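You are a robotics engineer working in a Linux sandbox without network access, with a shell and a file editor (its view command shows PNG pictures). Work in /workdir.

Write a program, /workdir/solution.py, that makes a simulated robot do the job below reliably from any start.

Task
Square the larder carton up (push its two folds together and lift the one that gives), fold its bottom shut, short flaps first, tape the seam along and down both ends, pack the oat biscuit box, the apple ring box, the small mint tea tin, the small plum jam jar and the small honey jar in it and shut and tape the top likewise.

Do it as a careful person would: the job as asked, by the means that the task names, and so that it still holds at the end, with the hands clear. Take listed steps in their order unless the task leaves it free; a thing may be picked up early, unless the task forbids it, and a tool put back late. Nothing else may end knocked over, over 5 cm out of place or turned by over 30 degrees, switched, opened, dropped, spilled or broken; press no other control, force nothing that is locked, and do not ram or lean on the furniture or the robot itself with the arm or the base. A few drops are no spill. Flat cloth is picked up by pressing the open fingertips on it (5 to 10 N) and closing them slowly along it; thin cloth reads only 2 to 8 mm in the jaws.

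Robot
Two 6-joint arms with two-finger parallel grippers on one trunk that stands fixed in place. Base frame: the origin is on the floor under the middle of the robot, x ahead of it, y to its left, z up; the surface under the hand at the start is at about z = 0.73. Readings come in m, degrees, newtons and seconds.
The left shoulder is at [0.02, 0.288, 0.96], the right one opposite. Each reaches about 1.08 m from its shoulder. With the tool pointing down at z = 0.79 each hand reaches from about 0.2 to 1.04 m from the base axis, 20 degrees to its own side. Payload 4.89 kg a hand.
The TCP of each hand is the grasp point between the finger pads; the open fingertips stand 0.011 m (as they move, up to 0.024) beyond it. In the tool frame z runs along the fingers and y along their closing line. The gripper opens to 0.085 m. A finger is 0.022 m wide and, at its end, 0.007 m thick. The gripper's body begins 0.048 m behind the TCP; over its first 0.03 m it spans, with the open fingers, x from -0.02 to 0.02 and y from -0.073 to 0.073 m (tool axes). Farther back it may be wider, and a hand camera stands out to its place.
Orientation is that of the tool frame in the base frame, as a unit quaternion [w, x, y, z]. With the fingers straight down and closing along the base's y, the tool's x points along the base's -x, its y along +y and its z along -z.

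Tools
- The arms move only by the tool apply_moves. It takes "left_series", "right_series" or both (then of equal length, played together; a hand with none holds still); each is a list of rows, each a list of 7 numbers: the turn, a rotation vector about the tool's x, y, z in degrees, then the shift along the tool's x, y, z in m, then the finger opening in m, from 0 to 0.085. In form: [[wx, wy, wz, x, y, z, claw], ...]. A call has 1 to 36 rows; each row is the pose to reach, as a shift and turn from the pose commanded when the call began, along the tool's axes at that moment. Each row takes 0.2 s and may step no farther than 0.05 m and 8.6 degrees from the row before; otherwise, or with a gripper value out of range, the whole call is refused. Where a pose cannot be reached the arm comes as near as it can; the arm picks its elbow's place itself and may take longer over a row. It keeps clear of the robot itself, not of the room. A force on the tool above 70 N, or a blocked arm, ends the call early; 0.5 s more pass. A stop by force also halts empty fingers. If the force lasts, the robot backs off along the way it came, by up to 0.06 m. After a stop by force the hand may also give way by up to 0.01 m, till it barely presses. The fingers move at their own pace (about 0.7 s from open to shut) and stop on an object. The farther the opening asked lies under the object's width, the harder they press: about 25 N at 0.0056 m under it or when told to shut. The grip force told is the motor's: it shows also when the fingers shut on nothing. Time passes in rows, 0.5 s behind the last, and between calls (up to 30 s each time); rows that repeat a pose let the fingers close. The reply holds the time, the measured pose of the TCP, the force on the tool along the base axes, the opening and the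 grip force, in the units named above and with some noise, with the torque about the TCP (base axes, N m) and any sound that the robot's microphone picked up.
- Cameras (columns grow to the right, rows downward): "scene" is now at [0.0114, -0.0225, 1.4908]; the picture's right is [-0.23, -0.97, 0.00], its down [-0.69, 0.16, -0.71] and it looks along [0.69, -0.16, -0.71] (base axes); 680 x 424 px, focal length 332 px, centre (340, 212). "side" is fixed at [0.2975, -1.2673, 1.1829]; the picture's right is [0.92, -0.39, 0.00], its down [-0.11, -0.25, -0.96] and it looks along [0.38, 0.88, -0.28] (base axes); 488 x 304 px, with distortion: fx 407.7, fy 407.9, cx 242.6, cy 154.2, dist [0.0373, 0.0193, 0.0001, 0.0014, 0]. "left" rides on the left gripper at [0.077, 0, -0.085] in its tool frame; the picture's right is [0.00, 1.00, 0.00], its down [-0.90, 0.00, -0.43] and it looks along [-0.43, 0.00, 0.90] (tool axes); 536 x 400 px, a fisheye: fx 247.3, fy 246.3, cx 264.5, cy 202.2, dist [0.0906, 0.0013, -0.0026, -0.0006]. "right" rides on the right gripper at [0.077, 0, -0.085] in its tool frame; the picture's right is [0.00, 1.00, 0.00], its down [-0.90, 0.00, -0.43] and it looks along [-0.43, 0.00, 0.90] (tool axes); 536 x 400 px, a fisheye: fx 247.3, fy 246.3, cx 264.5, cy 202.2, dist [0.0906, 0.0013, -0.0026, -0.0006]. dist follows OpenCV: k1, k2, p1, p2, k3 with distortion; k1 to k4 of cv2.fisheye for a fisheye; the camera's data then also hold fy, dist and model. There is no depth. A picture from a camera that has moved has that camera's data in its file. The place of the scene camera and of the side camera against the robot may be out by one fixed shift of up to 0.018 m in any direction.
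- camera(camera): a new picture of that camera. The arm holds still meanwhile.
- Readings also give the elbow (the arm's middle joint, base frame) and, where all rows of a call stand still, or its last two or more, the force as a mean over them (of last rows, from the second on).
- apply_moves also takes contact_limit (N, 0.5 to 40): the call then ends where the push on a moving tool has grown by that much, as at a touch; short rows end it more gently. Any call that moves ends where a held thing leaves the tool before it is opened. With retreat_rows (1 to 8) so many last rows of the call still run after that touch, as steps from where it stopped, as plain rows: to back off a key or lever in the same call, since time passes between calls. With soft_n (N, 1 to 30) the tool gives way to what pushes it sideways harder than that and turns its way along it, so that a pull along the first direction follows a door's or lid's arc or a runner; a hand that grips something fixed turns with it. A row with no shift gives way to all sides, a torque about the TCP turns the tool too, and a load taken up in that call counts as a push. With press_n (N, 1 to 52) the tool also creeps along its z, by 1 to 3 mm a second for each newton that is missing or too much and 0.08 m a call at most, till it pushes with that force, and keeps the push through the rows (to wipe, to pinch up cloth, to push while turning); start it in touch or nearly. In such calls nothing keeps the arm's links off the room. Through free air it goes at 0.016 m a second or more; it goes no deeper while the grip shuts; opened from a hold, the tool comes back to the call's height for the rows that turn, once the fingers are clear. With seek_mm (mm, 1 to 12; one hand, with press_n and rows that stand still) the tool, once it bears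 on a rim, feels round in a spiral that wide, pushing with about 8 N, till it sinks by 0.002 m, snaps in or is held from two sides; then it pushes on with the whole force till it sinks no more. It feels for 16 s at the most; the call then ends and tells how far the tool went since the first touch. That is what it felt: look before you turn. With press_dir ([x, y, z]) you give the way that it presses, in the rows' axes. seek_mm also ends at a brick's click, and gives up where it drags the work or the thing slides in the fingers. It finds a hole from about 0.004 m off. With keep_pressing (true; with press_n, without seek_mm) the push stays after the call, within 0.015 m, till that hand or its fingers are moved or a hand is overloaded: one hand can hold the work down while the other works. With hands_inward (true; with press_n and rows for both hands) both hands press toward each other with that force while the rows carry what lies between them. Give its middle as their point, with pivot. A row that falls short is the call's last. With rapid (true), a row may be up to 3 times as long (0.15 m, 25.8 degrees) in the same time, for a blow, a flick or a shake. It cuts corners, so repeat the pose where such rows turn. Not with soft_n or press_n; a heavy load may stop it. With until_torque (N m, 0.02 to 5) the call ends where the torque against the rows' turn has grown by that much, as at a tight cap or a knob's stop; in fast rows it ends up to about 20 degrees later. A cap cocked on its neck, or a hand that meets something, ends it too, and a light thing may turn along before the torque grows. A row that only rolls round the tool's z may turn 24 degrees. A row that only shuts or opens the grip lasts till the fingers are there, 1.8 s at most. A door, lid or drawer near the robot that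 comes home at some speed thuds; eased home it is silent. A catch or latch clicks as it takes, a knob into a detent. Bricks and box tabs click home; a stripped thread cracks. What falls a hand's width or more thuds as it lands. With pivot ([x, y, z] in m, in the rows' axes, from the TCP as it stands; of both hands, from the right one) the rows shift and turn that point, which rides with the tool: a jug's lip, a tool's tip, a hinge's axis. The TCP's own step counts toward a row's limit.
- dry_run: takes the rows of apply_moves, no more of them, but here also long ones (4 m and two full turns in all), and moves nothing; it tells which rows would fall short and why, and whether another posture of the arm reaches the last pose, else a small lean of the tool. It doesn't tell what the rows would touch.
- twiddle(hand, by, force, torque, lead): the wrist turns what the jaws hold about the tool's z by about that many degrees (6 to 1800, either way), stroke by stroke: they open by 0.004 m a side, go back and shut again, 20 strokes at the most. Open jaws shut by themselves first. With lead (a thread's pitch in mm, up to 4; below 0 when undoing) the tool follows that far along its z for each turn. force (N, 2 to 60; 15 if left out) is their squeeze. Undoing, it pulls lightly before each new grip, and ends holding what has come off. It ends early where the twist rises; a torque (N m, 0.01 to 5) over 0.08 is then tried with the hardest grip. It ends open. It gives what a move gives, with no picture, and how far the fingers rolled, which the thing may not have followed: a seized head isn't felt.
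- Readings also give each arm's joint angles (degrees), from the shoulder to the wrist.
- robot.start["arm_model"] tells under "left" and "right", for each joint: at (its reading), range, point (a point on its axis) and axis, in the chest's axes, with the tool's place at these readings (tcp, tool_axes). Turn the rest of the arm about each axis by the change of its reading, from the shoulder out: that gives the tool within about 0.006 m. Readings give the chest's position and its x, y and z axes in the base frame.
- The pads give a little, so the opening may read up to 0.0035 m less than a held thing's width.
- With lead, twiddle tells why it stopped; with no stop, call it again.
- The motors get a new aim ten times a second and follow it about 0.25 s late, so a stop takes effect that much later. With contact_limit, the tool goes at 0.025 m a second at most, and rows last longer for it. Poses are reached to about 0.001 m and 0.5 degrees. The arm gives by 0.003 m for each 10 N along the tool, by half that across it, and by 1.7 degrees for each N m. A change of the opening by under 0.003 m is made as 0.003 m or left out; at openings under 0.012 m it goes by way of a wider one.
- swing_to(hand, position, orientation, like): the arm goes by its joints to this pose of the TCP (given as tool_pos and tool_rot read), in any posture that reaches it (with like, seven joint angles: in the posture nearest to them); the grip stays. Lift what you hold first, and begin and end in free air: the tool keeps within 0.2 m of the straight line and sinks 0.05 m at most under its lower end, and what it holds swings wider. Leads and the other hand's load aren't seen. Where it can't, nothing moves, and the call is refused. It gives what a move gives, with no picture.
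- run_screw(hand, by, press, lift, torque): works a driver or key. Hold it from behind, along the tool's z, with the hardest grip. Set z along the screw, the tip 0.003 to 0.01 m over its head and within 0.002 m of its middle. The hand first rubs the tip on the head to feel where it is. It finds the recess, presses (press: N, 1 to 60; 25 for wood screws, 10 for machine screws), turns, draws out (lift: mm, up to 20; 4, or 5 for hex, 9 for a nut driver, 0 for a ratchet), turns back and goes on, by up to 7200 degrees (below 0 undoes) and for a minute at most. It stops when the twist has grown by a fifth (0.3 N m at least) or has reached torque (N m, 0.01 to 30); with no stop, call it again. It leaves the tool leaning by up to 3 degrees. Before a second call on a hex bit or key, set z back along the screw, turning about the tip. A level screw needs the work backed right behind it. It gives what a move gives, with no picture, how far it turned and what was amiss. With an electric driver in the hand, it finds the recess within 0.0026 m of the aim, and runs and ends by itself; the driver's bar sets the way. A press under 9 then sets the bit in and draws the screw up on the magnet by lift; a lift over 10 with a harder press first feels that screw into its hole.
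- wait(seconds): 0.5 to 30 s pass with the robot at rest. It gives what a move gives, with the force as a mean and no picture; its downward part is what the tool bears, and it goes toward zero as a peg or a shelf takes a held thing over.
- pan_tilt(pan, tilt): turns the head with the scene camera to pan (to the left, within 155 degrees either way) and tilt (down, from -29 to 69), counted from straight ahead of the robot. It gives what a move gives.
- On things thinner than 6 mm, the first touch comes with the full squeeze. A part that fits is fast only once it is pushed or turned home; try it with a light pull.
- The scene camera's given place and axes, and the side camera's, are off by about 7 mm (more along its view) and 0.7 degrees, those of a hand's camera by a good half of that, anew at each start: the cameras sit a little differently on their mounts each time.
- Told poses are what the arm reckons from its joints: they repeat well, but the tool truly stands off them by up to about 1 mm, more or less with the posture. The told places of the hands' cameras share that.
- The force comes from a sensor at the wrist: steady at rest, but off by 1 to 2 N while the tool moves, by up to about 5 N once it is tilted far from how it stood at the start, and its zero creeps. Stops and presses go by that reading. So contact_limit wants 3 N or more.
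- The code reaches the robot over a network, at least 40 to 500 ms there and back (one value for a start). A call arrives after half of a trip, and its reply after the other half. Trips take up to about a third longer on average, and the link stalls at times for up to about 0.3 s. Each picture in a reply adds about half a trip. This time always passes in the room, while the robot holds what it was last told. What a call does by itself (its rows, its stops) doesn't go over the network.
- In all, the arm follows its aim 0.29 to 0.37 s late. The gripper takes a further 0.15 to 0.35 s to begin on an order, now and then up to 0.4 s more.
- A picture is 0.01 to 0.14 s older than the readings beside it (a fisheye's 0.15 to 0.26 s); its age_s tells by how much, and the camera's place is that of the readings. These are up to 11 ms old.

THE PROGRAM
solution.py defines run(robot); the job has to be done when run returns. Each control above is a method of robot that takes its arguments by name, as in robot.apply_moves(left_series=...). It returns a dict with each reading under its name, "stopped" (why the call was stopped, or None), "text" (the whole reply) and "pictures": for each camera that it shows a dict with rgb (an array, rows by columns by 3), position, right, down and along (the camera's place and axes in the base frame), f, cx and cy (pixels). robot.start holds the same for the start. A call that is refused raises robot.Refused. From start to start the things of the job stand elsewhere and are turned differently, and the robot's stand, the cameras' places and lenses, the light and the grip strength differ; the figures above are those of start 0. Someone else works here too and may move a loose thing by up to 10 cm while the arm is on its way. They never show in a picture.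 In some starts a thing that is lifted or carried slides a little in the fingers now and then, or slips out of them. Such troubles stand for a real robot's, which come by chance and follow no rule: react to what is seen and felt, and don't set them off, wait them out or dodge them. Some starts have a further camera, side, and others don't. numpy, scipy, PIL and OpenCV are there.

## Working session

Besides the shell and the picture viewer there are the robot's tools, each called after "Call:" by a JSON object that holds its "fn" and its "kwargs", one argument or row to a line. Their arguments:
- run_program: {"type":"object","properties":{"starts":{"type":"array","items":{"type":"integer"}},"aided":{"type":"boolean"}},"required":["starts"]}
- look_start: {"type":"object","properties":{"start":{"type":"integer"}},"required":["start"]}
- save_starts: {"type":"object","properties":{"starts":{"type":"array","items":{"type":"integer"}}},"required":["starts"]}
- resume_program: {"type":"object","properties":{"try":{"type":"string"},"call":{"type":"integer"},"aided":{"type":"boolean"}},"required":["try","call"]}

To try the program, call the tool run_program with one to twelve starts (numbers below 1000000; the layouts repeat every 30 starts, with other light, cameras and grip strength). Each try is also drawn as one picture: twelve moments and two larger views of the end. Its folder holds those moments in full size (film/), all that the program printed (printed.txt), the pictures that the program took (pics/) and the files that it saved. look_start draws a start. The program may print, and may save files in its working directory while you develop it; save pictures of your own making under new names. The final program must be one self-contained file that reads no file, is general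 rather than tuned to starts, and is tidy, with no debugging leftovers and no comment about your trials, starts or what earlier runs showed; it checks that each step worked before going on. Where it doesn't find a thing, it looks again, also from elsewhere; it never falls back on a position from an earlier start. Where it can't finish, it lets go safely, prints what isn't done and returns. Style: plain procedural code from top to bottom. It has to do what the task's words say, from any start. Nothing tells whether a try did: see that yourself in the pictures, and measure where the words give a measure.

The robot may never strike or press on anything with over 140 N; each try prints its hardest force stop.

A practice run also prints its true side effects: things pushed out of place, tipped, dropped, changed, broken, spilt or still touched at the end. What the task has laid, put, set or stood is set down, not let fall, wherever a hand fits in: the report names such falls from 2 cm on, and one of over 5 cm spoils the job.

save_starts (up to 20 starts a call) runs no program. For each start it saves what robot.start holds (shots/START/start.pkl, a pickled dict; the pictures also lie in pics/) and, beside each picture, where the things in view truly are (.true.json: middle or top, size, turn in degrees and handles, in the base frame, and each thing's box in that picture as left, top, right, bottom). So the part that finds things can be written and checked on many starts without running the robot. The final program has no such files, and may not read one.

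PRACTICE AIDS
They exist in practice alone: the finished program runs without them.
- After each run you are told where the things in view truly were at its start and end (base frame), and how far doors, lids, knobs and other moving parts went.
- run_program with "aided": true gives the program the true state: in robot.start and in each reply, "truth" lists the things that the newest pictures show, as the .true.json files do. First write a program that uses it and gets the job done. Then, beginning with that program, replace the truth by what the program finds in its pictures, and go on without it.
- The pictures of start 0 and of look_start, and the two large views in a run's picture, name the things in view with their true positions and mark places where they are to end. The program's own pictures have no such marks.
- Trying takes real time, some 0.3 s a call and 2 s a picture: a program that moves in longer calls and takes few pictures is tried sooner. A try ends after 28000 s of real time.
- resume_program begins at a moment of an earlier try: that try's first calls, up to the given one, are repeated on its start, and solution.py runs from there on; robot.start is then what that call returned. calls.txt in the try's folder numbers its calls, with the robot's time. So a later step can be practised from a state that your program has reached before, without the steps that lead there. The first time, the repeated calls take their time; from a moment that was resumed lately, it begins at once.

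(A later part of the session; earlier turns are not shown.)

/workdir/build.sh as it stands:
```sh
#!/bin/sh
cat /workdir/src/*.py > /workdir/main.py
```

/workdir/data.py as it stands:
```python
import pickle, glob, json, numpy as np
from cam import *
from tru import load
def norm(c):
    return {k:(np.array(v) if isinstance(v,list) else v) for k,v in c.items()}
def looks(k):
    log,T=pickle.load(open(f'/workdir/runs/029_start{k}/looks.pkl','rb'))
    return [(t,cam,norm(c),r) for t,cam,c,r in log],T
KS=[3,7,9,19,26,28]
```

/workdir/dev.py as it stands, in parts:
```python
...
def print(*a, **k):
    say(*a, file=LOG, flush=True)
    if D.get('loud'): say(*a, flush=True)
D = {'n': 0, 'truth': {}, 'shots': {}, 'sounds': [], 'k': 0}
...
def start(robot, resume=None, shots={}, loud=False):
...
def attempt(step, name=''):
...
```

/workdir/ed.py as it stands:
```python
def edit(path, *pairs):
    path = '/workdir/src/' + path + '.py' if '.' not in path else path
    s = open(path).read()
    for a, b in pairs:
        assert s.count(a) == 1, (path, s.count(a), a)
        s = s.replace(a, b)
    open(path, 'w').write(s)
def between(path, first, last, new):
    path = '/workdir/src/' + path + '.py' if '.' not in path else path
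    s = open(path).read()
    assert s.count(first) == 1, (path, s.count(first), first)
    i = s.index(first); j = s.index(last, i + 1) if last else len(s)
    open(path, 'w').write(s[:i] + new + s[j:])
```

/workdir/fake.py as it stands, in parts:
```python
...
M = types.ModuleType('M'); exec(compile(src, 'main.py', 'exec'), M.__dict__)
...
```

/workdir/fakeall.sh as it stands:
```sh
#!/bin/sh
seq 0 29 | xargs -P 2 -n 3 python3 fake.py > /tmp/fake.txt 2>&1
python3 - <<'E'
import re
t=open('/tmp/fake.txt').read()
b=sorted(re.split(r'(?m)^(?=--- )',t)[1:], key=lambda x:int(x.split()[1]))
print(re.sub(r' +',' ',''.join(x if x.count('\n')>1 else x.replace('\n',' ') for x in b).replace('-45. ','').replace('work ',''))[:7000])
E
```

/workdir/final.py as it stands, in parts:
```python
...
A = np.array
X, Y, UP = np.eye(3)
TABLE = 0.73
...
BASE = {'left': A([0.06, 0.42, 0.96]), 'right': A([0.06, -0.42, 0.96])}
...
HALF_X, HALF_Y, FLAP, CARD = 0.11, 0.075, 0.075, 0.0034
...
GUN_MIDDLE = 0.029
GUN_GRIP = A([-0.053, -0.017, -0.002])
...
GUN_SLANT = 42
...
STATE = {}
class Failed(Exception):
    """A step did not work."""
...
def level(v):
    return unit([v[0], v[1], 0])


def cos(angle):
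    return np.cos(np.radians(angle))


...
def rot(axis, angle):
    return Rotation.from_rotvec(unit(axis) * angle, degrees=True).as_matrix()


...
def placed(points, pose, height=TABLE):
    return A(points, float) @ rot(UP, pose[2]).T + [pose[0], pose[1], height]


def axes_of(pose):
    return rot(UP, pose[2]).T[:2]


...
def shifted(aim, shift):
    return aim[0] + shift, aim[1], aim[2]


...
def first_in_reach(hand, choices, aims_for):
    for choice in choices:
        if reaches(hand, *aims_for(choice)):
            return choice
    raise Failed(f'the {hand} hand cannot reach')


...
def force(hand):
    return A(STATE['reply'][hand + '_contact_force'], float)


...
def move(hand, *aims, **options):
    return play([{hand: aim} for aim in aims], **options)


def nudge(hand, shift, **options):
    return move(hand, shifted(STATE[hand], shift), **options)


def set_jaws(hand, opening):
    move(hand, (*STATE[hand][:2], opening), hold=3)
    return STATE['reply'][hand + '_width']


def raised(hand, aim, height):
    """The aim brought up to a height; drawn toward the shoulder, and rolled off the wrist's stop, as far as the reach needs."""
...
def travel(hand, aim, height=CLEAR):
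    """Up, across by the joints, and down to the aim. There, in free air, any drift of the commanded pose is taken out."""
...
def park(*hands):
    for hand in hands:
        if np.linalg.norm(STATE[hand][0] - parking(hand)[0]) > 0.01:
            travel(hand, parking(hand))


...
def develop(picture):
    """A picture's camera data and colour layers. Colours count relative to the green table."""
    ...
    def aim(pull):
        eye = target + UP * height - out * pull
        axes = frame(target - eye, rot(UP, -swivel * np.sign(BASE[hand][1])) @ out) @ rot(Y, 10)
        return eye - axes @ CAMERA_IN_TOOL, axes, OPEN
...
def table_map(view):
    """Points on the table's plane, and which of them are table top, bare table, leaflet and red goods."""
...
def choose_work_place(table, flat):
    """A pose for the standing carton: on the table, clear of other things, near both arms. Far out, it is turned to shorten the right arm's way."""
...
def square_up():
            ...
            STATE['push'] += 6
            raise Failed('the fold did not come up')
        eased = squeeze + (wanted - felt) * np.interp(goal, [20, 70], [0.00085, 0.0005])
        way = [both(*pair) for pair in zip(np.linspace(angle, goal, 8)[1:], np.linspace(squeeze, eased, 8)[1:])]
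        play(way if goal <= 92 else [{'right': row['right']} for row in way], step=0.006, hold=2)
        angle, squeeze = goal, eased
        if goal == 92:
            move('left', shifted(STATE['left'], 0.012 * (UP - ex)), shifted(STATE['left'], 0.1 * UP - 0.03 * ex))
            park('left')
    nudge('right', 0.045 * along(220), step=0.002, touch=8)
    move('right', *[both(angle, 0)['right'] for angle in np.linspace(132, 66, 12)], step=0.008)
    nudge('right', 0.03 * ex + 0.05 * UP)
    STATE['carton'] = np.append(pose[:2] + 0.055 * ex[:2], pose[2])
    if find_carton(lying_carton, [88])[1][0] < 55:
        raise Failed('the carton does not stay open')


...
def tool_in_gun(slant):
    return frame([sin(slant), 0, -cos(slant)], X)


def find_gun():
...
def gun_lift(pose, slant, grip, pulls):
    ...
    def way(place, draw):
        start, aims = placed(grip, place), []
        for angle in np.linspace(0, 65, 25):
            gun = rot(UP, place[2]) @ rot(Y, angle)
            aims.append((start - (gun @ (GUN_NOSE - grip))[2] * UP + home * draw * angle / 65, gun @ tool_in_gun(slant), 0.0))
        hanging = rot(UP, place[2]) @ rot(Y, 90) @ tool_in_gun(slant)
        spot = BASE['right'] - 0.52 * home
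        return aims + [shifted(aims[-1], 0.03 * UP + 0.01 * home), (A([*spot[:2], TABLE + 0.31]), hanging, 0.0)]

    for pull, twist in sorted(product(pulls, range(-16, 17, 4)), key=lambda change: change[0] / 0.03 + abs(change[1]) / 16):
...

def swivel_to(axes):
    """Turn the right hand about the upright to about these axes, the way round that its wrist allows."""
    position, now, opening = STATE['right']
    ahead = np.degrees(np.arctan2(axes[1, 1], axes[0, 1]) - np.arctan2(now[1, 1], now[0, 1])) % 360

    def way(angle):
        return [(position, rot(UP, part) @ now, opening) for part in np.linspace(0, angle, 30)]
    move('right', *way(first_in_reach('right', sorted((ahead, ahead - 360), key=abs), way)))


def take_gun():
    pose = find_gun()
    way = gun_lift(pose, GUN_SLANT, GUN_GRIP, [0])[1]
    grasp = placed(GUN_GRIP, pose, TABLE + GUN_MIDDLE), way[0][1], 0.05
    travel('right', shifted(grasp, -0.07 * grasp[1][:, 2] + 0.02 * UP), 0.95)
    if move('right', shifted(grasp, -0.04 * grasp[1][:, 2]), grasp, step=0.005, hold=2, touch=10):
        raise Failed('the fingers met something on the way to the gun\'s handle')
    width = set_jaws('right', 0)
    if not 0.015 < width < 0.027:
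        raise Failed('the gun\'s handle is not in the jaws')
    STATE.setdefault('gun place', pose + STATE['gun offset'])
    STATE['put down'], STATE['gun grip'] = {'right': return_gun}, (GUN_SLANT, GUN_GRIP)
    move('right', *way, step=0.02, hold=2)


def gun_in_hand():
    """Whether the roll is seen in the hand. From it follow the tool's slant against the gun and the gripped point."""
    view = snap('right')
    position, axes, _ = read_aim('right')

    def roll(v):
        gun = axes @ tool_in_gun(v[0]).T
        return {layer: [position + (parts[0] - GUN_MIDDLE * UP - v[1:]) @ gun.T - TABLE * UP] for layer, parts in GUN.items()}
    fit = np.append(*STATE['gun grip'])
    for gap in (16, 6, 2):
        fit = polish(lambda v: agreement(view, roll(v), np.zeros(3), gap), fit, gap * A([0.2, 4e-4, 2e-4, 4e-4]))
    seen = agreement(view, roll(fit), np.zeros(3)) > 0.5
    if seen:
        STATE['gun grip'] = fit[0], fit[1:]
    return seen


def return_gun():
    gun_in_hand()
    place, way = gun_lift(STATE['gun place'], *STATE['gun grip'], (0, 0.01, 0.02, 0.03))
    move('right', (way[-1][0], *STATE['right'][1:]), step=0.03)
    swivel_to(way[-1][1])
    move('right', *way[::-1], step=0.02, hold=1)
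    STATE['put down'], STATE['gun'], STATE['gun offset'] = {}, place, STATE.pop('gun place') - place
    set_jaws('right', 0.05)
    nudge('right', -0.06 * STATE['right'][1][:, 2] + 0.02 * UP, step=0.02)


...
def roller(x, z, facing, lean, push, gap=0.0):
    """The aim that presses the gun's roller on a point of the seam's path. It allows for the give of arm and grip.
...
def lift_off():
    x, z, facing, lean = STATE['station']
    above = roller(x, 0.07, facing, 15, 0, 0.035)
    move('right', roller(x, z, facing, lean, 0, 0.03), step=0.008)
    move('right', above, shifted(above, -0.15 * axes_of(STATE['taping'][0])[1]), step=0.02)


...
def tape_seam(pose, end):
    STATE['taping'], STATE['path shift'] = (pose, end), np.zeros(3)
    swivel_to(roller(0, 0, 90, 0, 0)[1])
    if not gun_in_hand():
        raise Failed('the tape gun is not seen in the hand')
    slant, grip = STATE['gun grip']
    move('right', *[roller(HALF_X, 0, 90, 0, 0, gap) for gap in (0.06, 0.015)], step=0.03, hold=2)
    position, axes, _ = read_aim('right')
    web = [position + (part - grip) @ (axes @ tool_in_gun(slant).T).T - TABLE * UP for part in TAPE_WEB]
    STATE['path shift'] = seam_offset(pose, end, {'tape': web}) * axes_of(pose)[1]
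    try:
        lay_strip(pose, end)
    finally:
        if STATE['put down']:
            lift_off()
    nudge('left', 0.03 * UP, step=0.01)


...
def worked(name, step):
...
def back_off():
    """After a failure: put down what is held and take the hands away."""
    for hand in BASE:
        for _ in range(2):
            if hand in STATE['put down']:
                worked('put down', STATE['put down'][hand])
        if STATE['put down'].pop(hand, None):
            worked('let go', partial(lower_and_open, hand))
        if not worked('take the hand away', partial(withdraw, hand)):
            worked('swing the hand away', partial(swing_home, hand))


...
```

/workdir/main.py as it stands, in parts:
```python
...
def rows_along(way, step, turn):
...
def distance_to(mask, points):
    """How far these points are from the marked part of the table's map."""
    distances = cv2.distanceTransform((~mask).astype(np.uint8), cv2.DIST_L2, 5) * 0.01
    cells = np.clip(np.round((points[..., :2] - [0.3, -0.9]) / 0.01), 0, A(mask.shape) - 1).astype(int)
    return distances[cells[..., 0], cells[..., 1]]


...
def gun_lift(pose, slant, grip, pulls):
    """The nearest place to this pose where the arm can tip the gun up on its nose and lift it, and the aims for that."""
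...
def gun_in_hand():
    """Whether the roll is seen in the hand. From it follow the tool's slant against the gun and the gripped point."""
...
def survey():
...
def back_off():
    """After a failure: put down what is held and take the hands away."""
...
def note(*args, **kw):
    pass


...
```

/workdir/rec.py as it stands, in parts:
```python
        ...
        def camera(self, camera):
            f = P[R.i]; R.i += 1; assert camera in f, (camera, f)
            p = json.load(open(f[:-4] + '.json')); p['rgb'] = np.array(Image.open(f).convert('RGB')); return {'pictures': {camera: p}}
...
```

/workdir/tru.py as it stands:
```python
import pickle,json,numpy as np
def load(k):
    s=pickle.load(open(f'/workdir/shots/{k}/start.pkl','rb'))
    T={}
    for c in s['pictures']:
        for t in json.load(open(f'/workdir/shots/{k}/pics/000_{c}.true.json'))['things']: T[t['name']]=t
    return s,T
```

View /tmp/v.png

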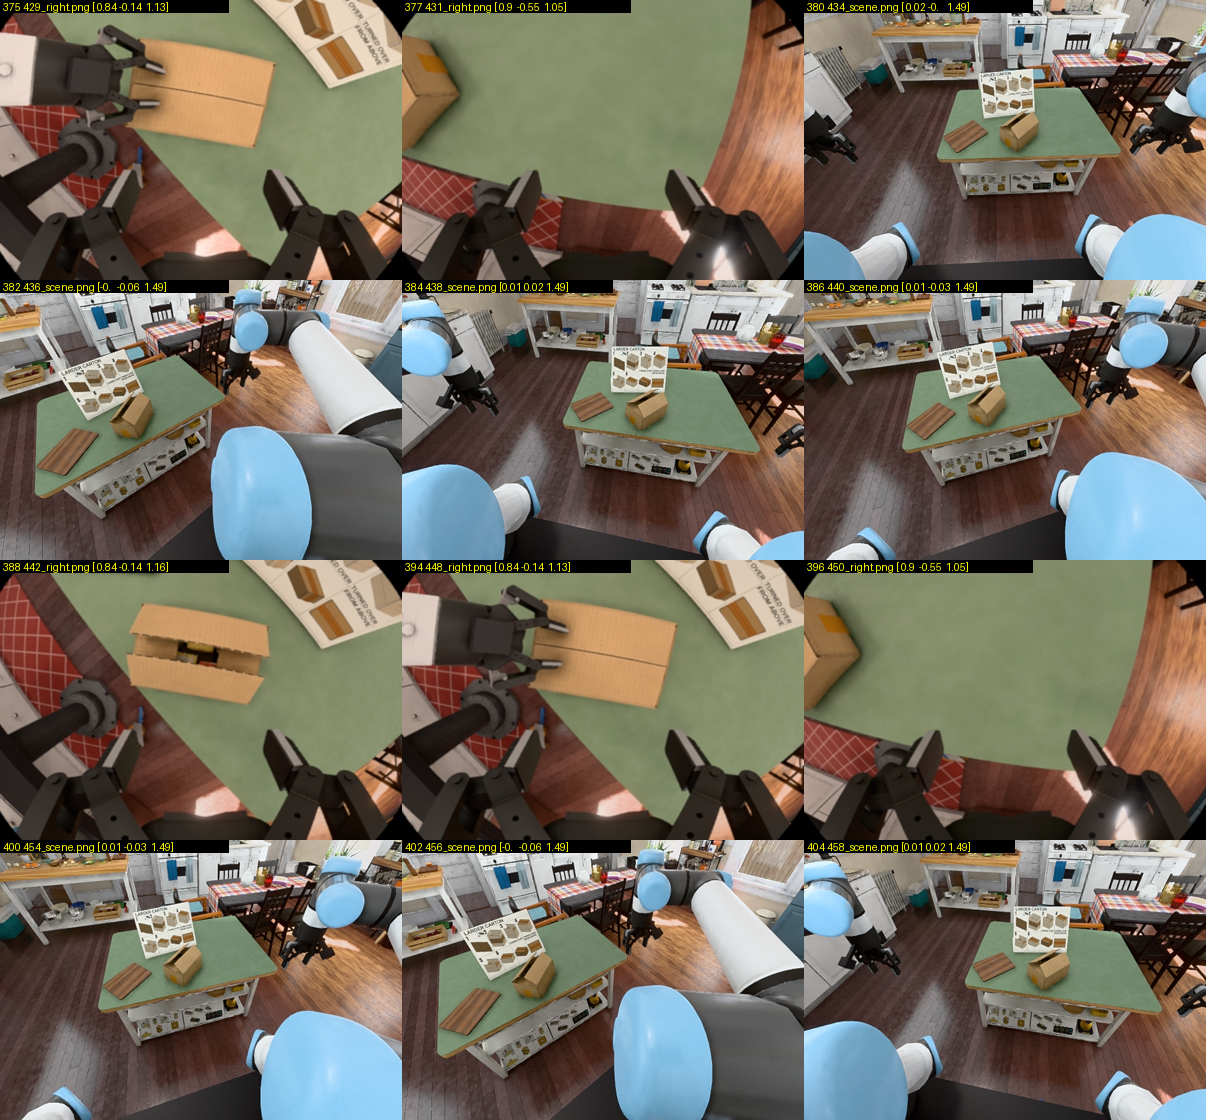

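```bash
cd /workdir; d=runs/065_start121; sed -n '356,378p' $d/calls.txt | tr '\n' ';'; echo; echo 109; cat runs/064_start109/printed.txt; grep -h -B3 -A3 'left the tool' runs/0[56]*/log.txt | grep -B3 -A1 -E 'left the tool' | grep -E 'gun grip|in hand|gun down|STOP|roll|pinch' | cut -c1-130 | head -40; python - <<'E'
import main as M, numpy as np, pickle, rec
np.set_printoptions(suppress=True, precision=3)
S=rec.survey('runs/065_start121'); T=S['table']; print(S['gun'], 'near edge', T['grid'][T['top']][:,0].min())
p,way=M.gun_lift(S['gun'],M.GUN_SLANT,M.GUN_GRIP,[0])
for a in way[::6]+way[-2:]: print(a[0], M.distance_to(T['top'],a[0]))
E
```

```text
356 1275.8 s apply_moves;357 1276.0 s camera;358 1279.9 s apply_moves;359 1284.8 s apply_moves;360 1287.0 s apply_moves;361 1295.0 s apply_moves;362 1296.6 s apply_moves;363 1303.5 s apply_moves;364 1305.0 s apply_moves;365 1306.6 s apply_moves;366 1313.3 s apply_moves;367 1318.5 s apply_moves;368 1318.7 s camera;369 1326.2 s apply_moves;370 1333.0 s apply_moves;371 1334.5 s apply_moves;372 1340.2 s apply_moves;373 1343.0 s apply_moves;374 1348.2 s apply_moves;375 1348.4 s camera;376 1353.4 s apply_moves;377 1353.5 s camera;378 1361.3 s apply_moves;
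109
square the carton up: the carton had to be pushed clear of its neighbours first
tape the bottom: it slipped out of the fingers
The carton is packed and taped shut.
  #148 STOP stopped in row 3 (left hand): the held thing left the tool; the commanded pose is now the measured one
  #105 341s roll: (0.1134 -0.023 0 -20 6.5) [5.5 -0.5254 -1.3] 0.0221 [2.4 -2.5 -1.5]  heard: rip, rip
  #107 355s roll: (0.085 0 90 28 8) [1.6 -0.6345 6.4] 0.0221 [2.4 -2.5 -1.5]  heard: rip, rip
  #108 360s roll: (0.02 0 90 30 9) [1.4 -0.3585 6.6] 0.0221 [2.4 -2.5 -1.5]  heard: rip, rip
  #109 STOP stopped in row 4 (left hand): the held thing left the tool; the commanded pose is now the measured one
  #303 996s roll: (0.1134 -0.023 0 -20 6.5) [5.8 0.1074 -1.1] 0.0224 [2.4 0.5 1.4]  heard: snap, rip, rip
  #305 1010s roll: (0.085 0 90 28 8) [0.216 -0.2082 6.5] 0.0224 [2.4 0.5 1.4]  heard: rip | rip
  #306 1015s roll: (0.02 0 90 30 9) [0.7895 -0.6219 6.8] 0.0224 [2.4 0.5 1.4]  heard: rip, rip
  #307 STOP stopped in row 4 (left hand): the held thing left the tool; the commanded pose is now the measured one
  #106 345s roll: (0.1134 -0.023 0 -20 6.5) [6.5 -0.4437 -1.2] 0.0224 [1.9 -4.0 2.3]  heard: rip
  #108 359s roll: (0.085 0 90 28 8) [1.1 -0.7343 6.8] 0.022 [1.9 -4.0 2.3]  heard: rip | rip
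  #109 364s roll: (0.02 0 90 30 9) [1.7 -1.1 8.1] 0.022 [1.9 -4.0 2.3]  heard: rip, rip
  #110 STOP stopped in row 4 (left hand): the held thing left the tool; the commanded pose is now the measured one
  #110 374s roll: (0.1134 -0.023 0 -20 6.5) [6.0 0.0067 -1.3] 0.0224 [-1.6 -4.5 -4.2]  heard: rip, rip
  #112 388s roll: (0.085 0 90 28 8) [1.1 1.3 5.8] 0.0221 [-1.6 -4.5 -4.2]  heard: rip | rip
  #113 394s roll: (0.02 0 90 30 9) [1.8 0.8721 7.3] 0.0221 [-1.6 -4.5 -4.2]  heard: rip, rip, rip
  #114 STOP stopped in row 4 (left hand): the held thing left the tool; the commanded pose is now the measured one
  #329 1132s roll: (0.1134 -0.023 0 -20 6.5) [5.4 -0.264 -1.6] 0.0228 [1.8 -1.5 -1.9]  heard: snap, rip, rip
  #331 1147s roll: (0.085 0 90 28 8) [0.6352 0.3558 2.8] 0.0228 [1.8 -1.5 -1.9]  heard: rip, rip
  #332 1152s roll: (0.02 0 90 30 9) [1.1 0.4987 3.9] 0.0228 [1.8 -1.5 -1.9]  heard: rip, rip
  #333 STOP stopped in row 4 (left hand): the held thing left the tool; the commanded pose is now the measured one
  #106 340s roll: (0.1134 -0.023 0 -20 6.5) [7.1 -0.0974 -1.8] 0.0225 [0.2463 -0.5 -1.8]  heard: rip, rip
  #108 353s roll: (0.085 0 90 28 8) [0.2674 -1.2 5.1] 0.0221 [0.2463 -0.5 -1.8]  heard: rip | rip
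  #109 358s roll: (0.02 0 90 30 9) [0.839 -1.3 5.5] 0.0221 [0.2463 -0.5 -1.8]  heard: rip, rip, rip
  #110 STOP stopped in row 4 (left hand): the held thing left the tool; the commanded pose is now the measured one
  #300 STOP stopped in row 6 (right hand): the held thing left the tool; the commanded pose is now the measured one
  #106 349s roll: (0.1134 -0.023 0 -20 6.5) [5.4 0.3277 -1.2] 0.0221 [1.7 0.5 -2.9]  heard: rip
  #108 363s roll: (0.085 0 90 28 8) [1.2 0.5364 6.1] 0.0221 [1.7 0.5 -2.9]  heard: rip | rip
  #109 368s roll: (0.02 0 90 30 9) [1.1 0.6046 7.4] 0.0221 [1.7 0.5 -2.9]  heard: rip, rip
  #110 STOP stopped in row 4 (left hand): the held thing left the tool; the commanded pose is now the measured one
  #380 1254s roll: (0.1134 -0.023 0 -20 6.5) [3.9 -0.0579 -1.3] 0.0227 [-0.2186 -3.0 -2.1]  heard: snap, rip, rip
  #382 1268s roll: (0.085 0 90 28 8) [-0.0009 0.2828 1.0] 0.0227 [-0.2186 -3.0 -2.1]  heard: rip | rip
  #383 1273s roll: (0.02 0 90 30 9) [0.4933 0.4966 5.1] 0.0227 [-0.2186 -3.0 -2.1]  heard: rip, rip
  #384 STOP stopped in row 4 (left hand): the held thing left the tool; the commanded pose is now the measured one
  #106 347s roll: (0.1134 -0.023 0 -20 6.5) [4.6 0.012 -1.6] 0.0228 [1.0 1.5 0.8589]  heard: rip
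  #108 361s roll: (0.085 0 90 28 8) [1.2 -1.9 5.8] 0.022 [1.0 1.5 0.8589]  heard: rip | rip, rip
  #109 366s roll: (0.02 0 90 30 9) [1.0 -2.1 6.1] 0.022 [1.0 1.5 0.8589]  heard: rip, rip
  #110 STOP stopped in row 4 (left hand): the held thing left the tool; the commanded pose is now the measured one
  #348 1152s roll: (0.1134 -0.023 0 -20 6.5) [4.8 -0.4397 -0.8] 0.0228 [1.0 1.0 -0.4271]  heard: snap, rip, rip
  #350 1166s roll: (0.085 0 90 28 8) [1.3 -2.3 5.6] 0.0224 [1.0 1.0 -0.4271]  heard: rip, rip
[ 0.913 -0.55  -3.211] near edge 0.6900000000000004
[ 0.859 -0.564  0.755] 0.0
[ 0.85  -0.563  0.812] 0.0
[ 0.84  -0.561  0.861] 0.0
[ 0.83  -0.559  0.901] 0.0
[ 0.82  -0.557  0.926] 0.0
[ 0.81  -0.556  0.956] 0.0
[ 0.572 -0.512  1.04 ] 0.12
```

```bash
cd /workdir; cat fake.py
```

```text
"""Offline: play the whole job on nominal poses, report reach and clearance."""
import sys, re, pickle, types, traceback, numpy as np
from tru import load
from data import norm
src = open('main.py').read()
src = re.sub(r"raise Failed\((?!f?'the [^\n]*(cannot reach|out of reach))", "(", src).replace("> highest +", "> 1 + highest +").replace("nudge(hand, -0.035 * UP, step=0.002", "nudge(hand, -0.048 * UP, step=0.002").replace("eased = squeeze + ", "eased = squeeze + 0 * ").replace("excess = np.dot(", "excess = 0 * np.dot(0 * normal, normal) * np.dot(").replace("normal) - push\n", "normal)\n").replace("if 'snap' in STATE['heard']:", "if lean == 42:")
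M = types.ModuleType('M'); exec(compile(src, 'main.py', 'exec'), M.__dict__)
from numpy import array as A
S = M.STATE; UP = M.UP
C, L = pickle.load(open('coarse.pkl', 'rb')), pickle.load(open('leaf.pkl', 'rb'))
LIM = A([[-170, 170], [-95, 112], [8, 164], [-66, 273], [8, 170], [-175, 175]])
W = {}
import os; OFF = A(eval(os.environ.get('OFF', '0,0,0')), float)
def spheres(hand, aim):
    q = M.joints_for(hand, *aim[:2]); side = np.sign(M.BASE[hand][1]); z = aim[1][:, 2]
    out, across = M.rot(UP, -side * q[0]).T[:2]; ac = -side * across
    el = M.BASE[hand] + 0.425 * (M.sin(q[1]) * out + M.cos(q[1]) * UP)
    w1 = el + 0.392 * (M.sin(q[1] + q[2]) * out + M.cos(q[1] + q[2]) * UP)
    w2 = w1 + 0.134 * ac; w3 = aim[0] - 0.242 * z; link = (w3 - w2) / 0.1
    seg = lambda a, b, n, r, nm: [(p, r, nm) for p in np.linspace(a, b, n)]
    P = seg(el, w1, 10, 0.04, 'fore') + seg(w1 - 0.015 * ac, w2, 5, 0.041, 'w1') + seg(w2 - 0.02 * link, w3, 4, 0.041, 'w2') + seg(w3 - 0.02 * z, aim[0] - 0.135 * z, 5, 0.04, 'w3')
    h = aim[2] / 2
    for nm, pts in (('tip', M.box([-.011, .011], [-h - .007, h + .007], [0.011 if h > .035 else 0.02])), ('joint', M.box([-.012, .012], [-h - .031, h + .031], [-.028])),
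                    ('knuckle', M.box([-.018, .018], [-.068, 0, .068], [-.076])), ('cam', M.box([.068, .1], [-.018, .018], [-.085, -.115])), ('back', M.box([-.057], [-.018, .018], [-.085, -.12]))):
        P += [(p, 0, nm) for p in aim[0] + pts @ aim[1].T]
    return A([p for p, _, _ in P]), A([r for _, r, _ in P]), [n for _, _, n in P]
def boxdist(P, c, R, half):
    d = np.abs((P - c) @ R) - half
    return np.linalg.norm(np.maximum(d, 0), axis=1) + np.minimum(d.max(1), 0)
def flag(key, val):
    key = (W['step'],) + key
    if key not in W['out'] or val < W['out'][key][0]: W['out'][key] = (val, W['line'])
def check(hands):
    sp = {}
    for h in ('left', 'right'):
        q = M.joints_for(h, *S[h][:2])
        if q is None: flag((h, 'FAR'), -1); return
        m = np.minimum(q - LIM[:, 0], LIM[:, 1] - q)
        if h in hands:
            if m.min() < 1: flag((h, f'LIMIT{m.argmin()}'), m.min() / 1000)
            if h in W['q'] and np.abs(q - W['q'][h]).max() > 40: flag((h, f'JUMP{np.abs(q - W["q"][h]).argmax()}'), -1)
        W['q'][h] = q
        sp[h] = spheres(h, S[h])
    for h in hands:
        P, r, nm = sp[h]; tips = A([n in ('tip',) for n in nm]); fingers = A([n in ('tip', 'joint') for n in nm])
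        obs = {'table': np.where(M.distance_to(W['table']['top'], P) < r + 0.02, P[:, 2] - 0.73 + tips * 0.1 + 0.005, 1)}
        lp = L[W['k']]
        obs['leaf'] = boxdist(P, M.placed([0, 0.0725, 0.13], lp), M.rot(UP, lp[2]) @ M.rot(M.X, -29), A([0.212, 0.003, 0.15]))
        for n, t in W['goods'].items():
            p, st, half = t['pose'], t['stand'], t['size'] / 2
            obs[n.split()[0]] = boxdist(P, M.placed([0, 0, st + half[2]], p), M.rot(UP, p[2]), half) + (0.1 * fingers if W['step'].startswith('pack') else 0)
        if not (W['step'].startswith('tape') and h == 'right'):
            g = S['gun']; Rg = M.rot(UP, g[2]); Q = P - M.placed([0.036, 0.008, 0], g)
            obs['gun'] = np.minimum.reduce([np.hypot(np.maximum(np.hypot(Q[:, 0], Q[:, 1]) - 0.054, 0), np.maximum(Q[:, 2] - 0.058, 0)), boxdist(P, M.placed([-0.09, -0.017, 0.029], g), Rg, A([0.063, 0.011, 0.02])), boxdist(P, M.placed([0.115, -0.04, 0.029], g), Rg, A([0.04, 0.022, 0.029]))])
        if W['step'].startswith(('tape', 'fold')) or W['step'].startswith('pack'):
            c = S['carton']; top = 0.18 if 'bottom' in W['step'] or 'pack' in W['step'] else 0.108
            d = boxdist(P, M.placed([0, 0, top / 2], c), M.rot(UP, c[2]), A([0.113, 0.078, top / 2])) + 0.1 * tips
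            obs['carton'] = d + 0.1 * fingers * ('fold' in W['step'])
            if 'pack' in W['step']:
                obs['carton'] = np.minimum.reduce([boxdist(P, M.placed([sx * 0.1117, sy * 0.0767, 0.09], c), M.rot(UP, c[2]), A([0.0017 if sx else 0.11, 0.0017 if sy else 0.075, 0.0895])) for sx, sy in ((1, 0), (-1, 0), (0, 1), (0, -1))])
        o = 'left' if h == 'right' else 'right'
        obs['arm'] = (np.linalg.norm(P[:, None] - sp[o][0], axis=2) - sp[o][1]).min(1) - 0.01
        for n, d in obs.items():
            d = d - r
            if d.min() < W['tol']: flag((h, nm[d.argmin()], n), d.min())
def play(way, step=0.04, turn=8.0, hold=0, touch=None, **kw):
    st = traceback.extract_stack(); W['line'] = next(f'{f.name}:{f.lineno}' for f in st[::-1][1:] if f.name not in ('move', 'nudge', 'travel', 'set_jaws', 'park')) + ('T' if any(f.name == 'travel' for f in st) else '')
    rows = M.rows_along(way, step, turn)
    W['time'] += 0.2 * (len(rows) + hold) + 0.8
    if touch and step <= 0.002: rows = rows[:max(1, len(rows) // 2)]
    for i, row in enumerate(rows):
        S.update(row)
        if step > 0.01 or i % 3 == 0 or i == len(rows) - 1: check(list(row))
    for h in way[0]: S['reply'][h + '_width'] = S[h][2]
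    S['heard'] += 'rip snap' if abs(W.get('lean', 0)) < 99 else ''
    return bool(touch and step <= 0.002)
M.play = play
M.force = lambda h: np.zeros(3)
M.snap = lambda c: W['view']
M.read_aim = lambda h: S[h]
M.search = lambda view, body, guess, *a: (A(guess, float), 1.0)
M.polish = lambda f, start, steps: A(start, float)
M.gun_in_hand = lambda: True
M.seam_offset = lambda *a: 0
M.check_tape = lambda end: M.find_carton(M.partial(M.standing_carton, end, 0, 90, 90, 90, 90))
M.press_down = lambda *a: np.zeros(3)
def fit_carton(view, shape, angles):
    n = W.setdefault('folds', {}).get(W['step'], 0)
    want = [(0, 0, 0, 0, 0), (0, 66, 66, 0, 0), (0, 86, 86, 46, 46)][min(n, 2)] if len(angles) == 5 else angles
    return (1.0 if tuple(want) == tuple(angles) else 0.9), np.append(S['carton'], angles)
M.fit_carton = fit_carton
for nm in ('fold_short_flaps', 'fold_long_flaps'):
    def wrap(*a, f=getattr(M, nm)):
        W['folds'][W['step']] = W['folds'].get(W['step'], 0) + 1
        f(*a)
    setattr(M, nm, wrap)
tm0 = M.table_map
def table_map(view):
    t = tm0(view)
    if W.get('step', '').startswith('pack'):
        f = C[W['k']][0]; l = (t['grid'] - [*f[:2], 0]) @ M.rot(UP, f[2])
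        t['bare'] = t['bare'] | ((np.abs(l[..., 0] - 0.074) < 0.21) & (np.abs(l[..., 1]) < 0.15) & t['top'])
        c = S['carton']
        for share in np.linspace(0, 0.18 / 0.76, 8):
            l = (t['grid'] + share * (view['eye'] - t['grid']) - [*c[:2], 0]) @ M.rot(UP, c[2])
            t['bare'] &= ~((np.abs(l[..., 0]) < 0.116) & (np.abs(l[..., 1]) < 0.082))
    return t
M.table_map = table_map
M.calibrate0 = M.calibrate
M.find_goods = lambda view, names, near: {n: W['goods'][n] for n in names if n in W['goods']}
M.blotted = lambda view, points: view
M.match = lambda view, thing, *a: thing
pick0, let_go0 = M.pick, M.let_go
def pick(hand, thing, grip):
    W['goods'].pop(thing['name'], None); W['log'].append(f"{thing['name'][:3]}:{hand[0]}{grip}")
    return pick0(hand, thing, grip)
M.pick = pick
mv0 = M.move_to_bare_table
def mv(thing, table):
    ok = mv0(thing, table)
    if ok: W['goods'][thing['name']] = S['goods'][thing['name']]
    return ok
M.move_to_bare_table = mv
def job(k, tol=0.005, only=None):
    s, T = load(k); W.update(k=k, folds={}, out={}, q={}, step='survey', tol=tol, time=0, log=[])
    W['view'] = M.develop(norm(s['pictures']['scene'])); W['table'] = M.table_map(W['view'])
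    W['goods'] = {w['name']: dict(w, pose=A([*t['centre'][:2], t['yaw'] * (w['turn'] > 0)]), stand=0.01, score=1, coloured=True) for w in M.UPRIGHT for m, t in T.items() if m.endswith(w['name']) and 'goal' not in m}
    S.clear(); S.update({'put down': {}, 'heard': '', 'tabs': set(), 'push': 43, 'shoves': [], 'goods': {}, 'gun offset': np.zeros(3), 'robot': None, 'reply': dict(s), 'laden': [], 'scene shift': np.zeros(3), 'mount': {c: np.zeros(6) for c in ('scene', 'left', 'right')}})
    for h in M.BASE:
        w, x, y, z = s[h + '_tool_rot']; S[h] = A(s[h + '_tool_pos']), M.Rotation.from_quat([x, y, z, w]).as_matrix(), 0.085
    S['gun'] = C[k][1]
    M.find_on_table = lambda name, *a: (M.park('left', 'right'), C[k][0] if 'carton' in name else C[k][1])[1]
    M.agreement = lambda *a: 1.0
    errs = []
    import time; t0 = time.process_time()
    for name, step in M.STEPS:
        W['step'] = name
        try:
            step()
            if name.startswith('stand'): S['carton'] = S['carton'] + OFF
        except M.Failed as e:
            errs.append(f'{name}: {e} @' + ' '.join(f'{f.name}:{f.lineno}' for f in traceback.extract_tb(e.__traceback__)[2:-1]))
            if name.startswith('stand'): S['carton'] = S['work']
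    print(f"--- {k} work {S['work'].round(2)} t={W['time']:.0f} cpu={time.process_time() - t0:.0f}", len(W['log']), *[l for l in W['log'] if '0.008' in l or re.search(r', -?20, ', l) or re.search(r', -?4[08], ', l)])
    for e in errs: print('    !!', e)
    for key, (v, line) in W['out'].items():
        if not (key[0].startswith('pack') and key[-1] == 'carton' and v > -0.0025) and not errs and key[0] != 'tape the top': print('      ', *key, f'{v * 1000:.0f}', line)
if __name__ == '__main__':
    for k in map(int, sys.argv[1:]) if sys.argv[1:] else range(30): job(k)
```

```bash
cd /workdir; cat > t_gunroom.py <<'E'
import numpy as np, main as M, pickle
from tru import load
from data import norm
C=pickle.load(open('coarse.pkl','rb')); A=np.array
np.set_printoptions(suppress=True, precision=2)
for k in range(30):
    s,T=load(k); t=M.table_map(M.develop(norm(s['pictures']['scene']))); w=M.choose_work_place(t,C[k][0]); g=C[k][1]
    p,way=M.gun_lift(g,M.GUN_SLANT,M.GUN_GRIP,[0]); q=way[-2][0]
    l=np.abs((q[:2]-w[:2])@M.rot(M.UP,w[2])[:2,:2])-[0.113,0.078]
    ins=lambda x: float(M.distance_to(~t['top'],x)-M.distance_to(t['top'],x))
    print(k,'gun',g,'draw %.2f'%np.linalg.norm((way[24][0]-way[0][0])[:2]),'inside %.2f (old %.2f)'%(ins(q),ins(way[-1][0])),'carton %.2f'%np.linalg.norm(np.maximum(l,0)),'leaf %.2f'%M.distance_to(t['leaflet'],q))
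E
python t_gunroom.py
```

```text
0 gun [ 0.75 -0.72 10.71] draw 0.00 inside 0.12 (old -0.06) carton 0.34 leaf 0.35
1 gun [ 0.88 -0.55 -4.9 ] draw 0.00 inside 0.16 (old -0.10) carton 0.22 leaf 0.36
2 gun [ 0.84 -0.57  7.2 ] draw 0.00 inside 0.14 (old -0.08) carton 0.28 leaf 0.44
3 gun [  0.86  -0.53 -16.16] draw 0.00 inside 0.12 (old -0.12) carton 0.25 leaf 0.38
4 gun [ 0.65 -0.6  -9.18] draw 0.00 inside 0.10 (old 0.07) carton 0.30 leaf 0.39
5 gun [ 0.81 -0.62  0.55] draw 0.00 inside 0.13 (old -0.07) carton 0.22 leaf 0.34
6 gun [ 0.79 -0.55  0.87] draw 0.00 inside 0.13 (old -0.02) carton 0.27 leaf 0.38
7 gun [ 0.94 -0.69 -5.5 ] draw 0.10 inside 0.08 (old -0.17) carton 0.23 leaf 0.36
8 gun [ 0.81 -0.56  6.12] draw 0.00 inside 0.14 (old -0.05) carton 0.22 leaf 0.37
9 gun [ 0.73 -0.54 -0.13] draw 0.00 inside 0.11 (old 0.01) carton 0.24 leaf 0.41
10 gun [ 0.81 -0.64 -3.  ] draw 0.00 inside 0.14 (old -0.07) carton 0.25 leaf 0.32
11 gun [ 0.77 -0.66 -4.48] draw 0.00 inside 0.12 (old -0.05) carton 0.29 leaf 0.42
12 gun [ 0.78 -0.7   0.58] draw 0.00 inside 0.14 (old -0.06) carton 0.23 leaf 0.32
13 gun [ 0.81 -0.59  0.05] draw 0.00 inside 0.14 (old -0.06) carton 0.28 leaf 0.44
14 gun [ 0.83 -0.71 -2.43] draw 0.00 inside 0.15 (old -0.08) carton 0.27 leaf 0.36
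15 gun [ 0.81 -0.59  2.23] draw 0.00 inside 0.12 (old -0.07) carton 0.23 leaf 0.42
16 gun [ 0.79 -0.52  0.11] draw 0.00 inside 0.13 (old -0.04) carton 0.18 leaf 0.32
17 gun [ 0.88 -0.56 -0.31] draw 0.00 inside 0.13 (old -0.12) carton 0.20 leaf 0.33
18 gun [ 0.76 -0.59  8.44] draw 0.00 inside 0.11 (old -0.04) carton 0.22 leaf 0.42
19 gun [ 0.76 -0.59  1.52] draw 0.00 inside 0.12 (old -0.03) carton 0.21 leaf 0.39
20 gun [  0.86  -0.64 -21.7 ] draw 0.00 inside 0.13 (old -0.10) carton 0.23 leaf 0.34
21 gun [  0.9  -0.5 -19.2] draw 0.02 inside 0.13 (old -0.11) carton 0.21 leaf 0.42
22 gun [ 0.89 -0.62 -7.42] draw 0.04 inside 0.11 (old -0.13) carton 0.26 leaf 0.39
23 gun [ 0.82 -0.48  6.03] draw 0.00 inside 0.14 (old -0.05) carton 0.23 leaf 0.32
24 gun [ 0.82 -0.68 -1.06] draw 0.00 inside 0.12 (old -0.09) carton 0.26 leaf 0.35
25 gun [ 0.71 -0.64  0.01] draw 0.00 inside 0.13 (old 0.02) carton 0.27 leaf 0.33
26 gun [  0.96  -0.73 -14.3 ] draw 0.12 inside 0.04 (old -0.20) carton 0.28 leaf 0.38
27 gun [ 0.81 -0.59 -0.82] draw 0.00 inside 0.13 (old -0.07) carton 0.26 leaf 0.41
28 gun [ 1.04 -0.45 61.36] draw 0.14 inside 0.04 (old -0.15) carton 0.16 leaf 0.35
29 gun [  0.83  -0.59 -14.64] draw 0.00 inside 0.13 (old -0.08) carton 0.28 leaf 0.38
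```

```bash
cd /workdir; cp -r src src_065; python - <<'E'
from ed import *
edit('e_tape',
 ('''        hanging = rot(UP, place[2]) @ rot(Y, 90) @ tool_in_gun(slant)
        spot = BASE['right'] - 0.52 * home
        return aims + [shifted(aims[-1], 0.03 * UP + 0.01 * home), (A([*spot[:2], TABLE + 0.31]), hanging, 0.0)]
''','''        away = aims[-1][0] - placed([0, 0, 0], STATE['carton'])
        return aims + [shifted(aims[-1], 0.04 * UP + 0.015 * home + max(0, 0.28 - np.hypot(*away[:2])) * level(away))]
'''),
 ('''def swivel_to(axes):
''','''def swivel_between(first, second):
    return np.degrees(np.arctan2(second[1, 1], second[0, 1]) - np.arctan2(first[1, 1], first[0, 1])) % 360


def swivel_to(axes):
'''),
 ("    ahead = np.degrees(np.arctan2(axes[1, 1], axes[0, 1]) - np.arctan2(now[1, 1], now[0, 1])) % 360\n", "    ahead = swivel_between(now, axes)\n"),
 ('''    move('right', (way[-1][0], *STATE['right'][1:]), step=0.03)
    swivel_to(way[-1][1])
''','''    (position, axes, _), (now, held, _) = way[-1], STATE['right']
    move('right', raised('right', (position, held, 0.0), now[2]), (position, rot(UP, swivel_between(axes, held)) @ axes, 0.0), step=0.03)
    swivel_to(axes)
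'''),
 ('''    above = roller(x, 0.07, facing, 15, 0, 0.035)
    move('right', roller(x, z, facing, lean, 0, 0.03), step=0.008)
    move('right', above, shifted(above, -0.15 * axes_of(STATE['taping'][0])[1]), step=0.02)
''','''    move('right', roller(x, z, facing, lean, 0, 0.03), step=0.008)
    move('right', roller(x, 0.07, facing, 15, 0, 0.035), step=0.02)
'''),
 ('''    swivel_to(roller(0, 0, 90, 0, 0)[1])
''','''    over, hanging, _ = roller(HALF_X, 0, 90, 0, 0, 0.04)
    swivel_to(hanging)
    move('right', raised('right', (STATE['right'][0], hanging, 0.0), over[2]), step=0.02, hold=2)
'''),
 ("for gap in (0.06, 0.015)]", "for gap in (0.045, 0.015)]"),
 ('''    park('left')
    return_gun()
''','''    return_gun()
    park('left')
'''))
between('e_tape','def take_gun():','def gun_in_hand','''def grip_gun(aim):
    """Shut the right hand on the gun's handle at about this aim."""
    grasp = A([*aim[0][:2], TABLE + GUN_MIDDLE + max(GUN_GRIP[2], -0.024 * aim[1][2, 2] - 0.02)]), aim[1], 0.05
    travel('right', shifted(grasp, -0.07 * grasp[1][:, 2] + 0.02 * UP), 0.95)
    if move('right', shifted(grasp, -0.04 * grasp[1][:, 2]), grasp, step=0.005, hold=2, touch=10):
        raise Failed('the fingers met something on the way to the gun\\'s handle')
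    width = set_jaws('right', 0)
    note('gun grip', width, force('right'))
    if not 0.015 < width < 0.027:
        raise Failed('the gun\\'s handle is not in the jaws')


def release_gun():
    STATE['put down'] = {}
    set_jaws('right', 0.05)
    nudge('right', -0.06 * STATE['right'][1][:, 2] + 0.02 * UP, step=0.02)


def slide_gun(pose, place):
    """Slide the lying gun to a place and turn it as it lay there."""
    def way(choice):
        slant, twist, turn = choice
        return [(placed([*GUN_GRIP[:2], 0.005], passed, TABLE + GUN_MIDDLE), rot(UP, passed[2]) @ tool_in_gun(slant) @ rot(UP, twist), 0.0)
                for passed in np.linspace(pose, [*place[:2], pose[2] + turn], 24)]

    ahead = (place[2] - pose[2]) % 360
    choices = [(slant, twist, turn) for turn in sorted((ahead, ahead - 360), key=abs) for slant in (0, 15, -12) for twist in (0, 180)]
    aims = way(first_in_reach('right', choices, way))
    grip_gun(aims[0])
    STATE['put down'] = {'right': release_gun}
    move('right', *aims, step=0.01, turn=5, hold=2)
    release_gun()
    STATE['gun'] = place


def take_gun():
    """Pick the gun up. If it has fallen and lies otherwise than before, it is first brought back to its place."""
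    pose = find_gun()
    place = STATE.setdefault('gun place', pose + STATE['gun offset'])
    if cos(pose[2] - place[2]) < cos(25) or np.linalg.norm(pose[:2] - place[:2]) > 0.08:
        slide_gun(pose, place)
        pose = find_gun()
    way = gun_lift(pose, GUN_SLANT, GUN_GRIP, [0])[1]
    grip_gun(way[0])
    STATE['put down'], STATE['gun grip'] = {'right': return_gun}, (GUN_SLANT, GUN_GRIP)
    move('right', *way, step=0.02, hold=2)


''')
edit('e_tape',('''    STATE['put down'], STATE['gun'], STATE['gun offset'] = {}, place, STATE.pop('gun place') - place
    set_jaws('right', 0.05)
    nudge('right', -0.06 * STATE['right'][1][:, 2] + 0.02 * UP, step=0.02)
''','''    STATE['gun'], STATE['gun offset'] = place, STATE.pop('gun place') - place
    release_gun()
'''))
edit('g_run',('''            worked('let go', partial(lower_and_open, hand))
        if not worked(''','''            worked('let go', partial(lower_and_open, hand))
    for hand in BASE:
        if not worked('''))
E
cat wrapper.py; cat exp_drop.py; grep -h 'moved.*gun' runs/*/log.txt | head -20
```

```text
import sys
sys.path.insert(0, '/workdir')
import dev
from main import *

def run(robot):
    dev.start(robot)
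    dev.steps()
import sys
sys.path.insert(0, '/workdir')
import dev, main as M
from main import *

def run(robot):
    dev.start(robot)
    rng = np.random.default_rng(int(robot.start['left_tool_pos'][0] * 1e4) + SEED)
    budget = {n: int(rng.integers(5, 26)) for n in PLACES}
    play0 = M.play
    def play(way, step=0.04, turn=8.0, hold=0, touch=None):
        for hand, f in list(STATE['put down'].items()):
            name = getattr(f, 'args', (0, 0))[1]
            if name in budget and not touch:
                rows = rows_along(way, step, turn)
                if budget[name] < len(rows):
                    k = budget.pop(name); w = STATE['reply'][hand + '_width'] + 0.012
                    STATE['put down'] = {}
                    play0(rows[:k] + [{hand: (*r[hand][:2], w)} for r in rows[k:k + 3]], 0.05, 8.6, 2)
                    dev.print('  DROPPED', name, hand, rows[k][hand][0].round(3))
                    raise Failed('test drop')
                budget[name] -= len(rows)
        return play0(way, step, turn, hold, touch)
    M.play = play
    dev.steps()
SEED = 1
     moved lue tape gun by [-0.255 0.019 0.229] to [0.576, -0.561, 0.988] -118.0 89
     moved lue tape gun by [0.316 0.224 0.092] to [0.892, -0.337, 1.08] 13.0 91
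     moved lue tape gun by [-0.325 0.13 0.044] to [0.567, -0.207, 1.124] -48.0 90
     moved lue tape gun by [0.271 -0.377 -0.365] to [0.838, -0.584, 0.759] 4.0 0
     moved lue tape gun by [-0.266 0.021 0.223] to [0.572, -0.563, 0.982] -135.0 90
     moved lue tape gun by [0.337 0.216 0.02] to [0.909, -0.347, 1.002] -135.0 90
     moved lue tape gun by [-0.271 0.284 -0.058] to [0.638, -0.063, 0.944] -46.0 89
     moved lue tape gun by [-0.276 0.014 0.229] to [0.583, -0.523, 0.988] 33.0 91
     moved lue tape gun by [0.362 0.238 0.093] to [0.945, -0.285, 1.081] 6.0 90
     moved lue tape gun by [-0.27 0.285 -0.063] to [0.675, 0.0, 1.018] -47.0 90
     moved lue tape gun by [-0.102 0.002 0.232] to [0.554, -0.619, 0.991] 25.0 91
     moved lue tape gun by [0.2 0.367 0.093] to [0.754, -0.252, 1.084] 31.0 91
     moved lue tape gun by [-0.333 0.12 0.039] to [0.421, -0.132, 1.123] -50.0 89
     moved lue tape gun by [0.239 -0.492 -0.364] to [0.66, -0.624, 0.759] -6.0 0
     moved lue tape gun by [-0.109 -0.002 0.227] to [0.551, -0.626, 0.986] -158.0 89
     moved lue tape gun by [0.211 0.37 0.022] to [0.762, -0.256, 1.008] 55.0 91
     moved lue tape gun by [-0.329 0.116 0.042] to [0.433, -0.14, 1.05] -45.0 91
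     moved lue tape gun by [-0.258 0.042 0.23] to [0.567, -0.594, 0.989] -144.0 89
     moved lue tape gun by [0.311 0.257 0.092] to [0.878, -0.337, 1.081] 18.0 90
     moved lue tape gun by [-0.324 0.134 0.042] to [0.554, -0.203, 1.123] -51.0 89
```

```bash
cd /workdir; python - <<'E'
from ed import *
edit('e_tape',
 ('''def grip_gun(aim):
    """Shut the right hand on the gun's handle at about this aim."""
    grasp = A([*aim[0][:2], TABLE + GUN_MIDDLE + max(GUN_GRIP[2], -0.024 * aim[1][2, 2] - 0.02)]), aim[1], 0.05
''','''def grip_gun(point, axes):
    grasp = point, axes, 0.05
'''),
 ("    grip_gun(aims[0])\n","    grip_gun(*aims[0][:2])\n"),
 ('''    place = STATE.setdefault('gun place', pose + STATE['gun offset'])
''','''    place = STATE.get('gun place', pose)
'''),
 ('''    grip_gun(way[0])
''','''    grip_gun(placed(GUN_GRIP, pose, TABLE + GUN_MIDDLE), way[0][1])
    STATE.setdefault('gun place', pose + STATE['gun offset'])
'''))
E
./build.sh; cat > exp_gundrop.py <<'E'
import sys
sys.path.insert(0, '/workdir')
import dev, main as M
from main import *

def run(robot):
    dev.start(robot)
    M.survey()
    STATE['carton'] = STATE['work']
    rng = np.random.default_rng(int(robot.start['left_tool_pos'][0] * 1e4))
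    play0, B = M.play, {}
    def play(way, step=0.04, turn=8.0, hold=0, touch=None):
        if B and STATE['put down'].get('right') is M.return_gun:
            rows = rows_along(way, step, turn)
            if B['n'] < len(rows):
                k = B.pop('n'); STATE['put down'] = {}
                play0(rows[:k] + [{'right': (*r['right'][:2], 0.036)} for r in rows[k:k + 3]], 0.05, 8.6, 2)
                dev.print('  DROPPED', rows[k]['right'][0].round(3))
                raise Failed('test drop')
            B['n'] -= len(rows)
        return play0(way, step, turn, hold, touch)
    M.play = play
    def carry():
        M.take_gun()
        STATE['taping'], STATE['path shift'] = (STATE['work'], 'bottom'), np.zeros(3)
        over, hanging, _ = M.roller(HALF_X, 0, 90, 0, 0, 0.04)
        M.swivel_to(hanging)
        M.move('right', M.raised('right', (STATE['right'][0], hanging, 0.0), over[2]), step=0.02, hold=2)
        dev.print('in hand', M.gun_in_hand())
        M.return_gun()
    for n in (None, rng.integers(24, 30), rng.integers(30, 38), rng.integers(38, 47), rng.integers(47, 58), None):
        B.clear()
        if n: B['n'] = int(n)
        dev.print('== drop at', n)
        for i in range(3):
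            had = bool(B)
            if dev.attempt(carry, 'carry'): break
            M.back_off()
            if had and not B: 
                STATE['robot'].camera(camera='scene'); dev.print('   lies', [(t['centre'], t['yaw'], t['tilt']) for k, t in dev.D['truth'].items() if 'gun' in k])
        else:
            dev.print('GAVE UP'); return
E
(timeout 570 ./fakeall.sh > /tmp/fa.txt 2>&1; grep -ciE 'cannot|!!|error' /tmp/fake.txt; grep -c '^---' /tmp/fake.txt; grep -vE '^---' /tmp/fake.txt | cut -c1-150 | sort | uniq -c | sort -rn | head -30)
```

```text
0
30
      1        square the carton up right joint gun 4 touch_down:660
      1        square the carton up left knuckle plum 4 touch_down:660
      1        square the carton up left knuckle plum 3 square_up:705
      1        square the carton up left knuckle plum 2 square_up:708
      1        square the carton up left knuckle honey 3 square_up:708
```

```bash
cd /workdir; cp exp_gundrop.py solution.py
```

```text
(no output)
```

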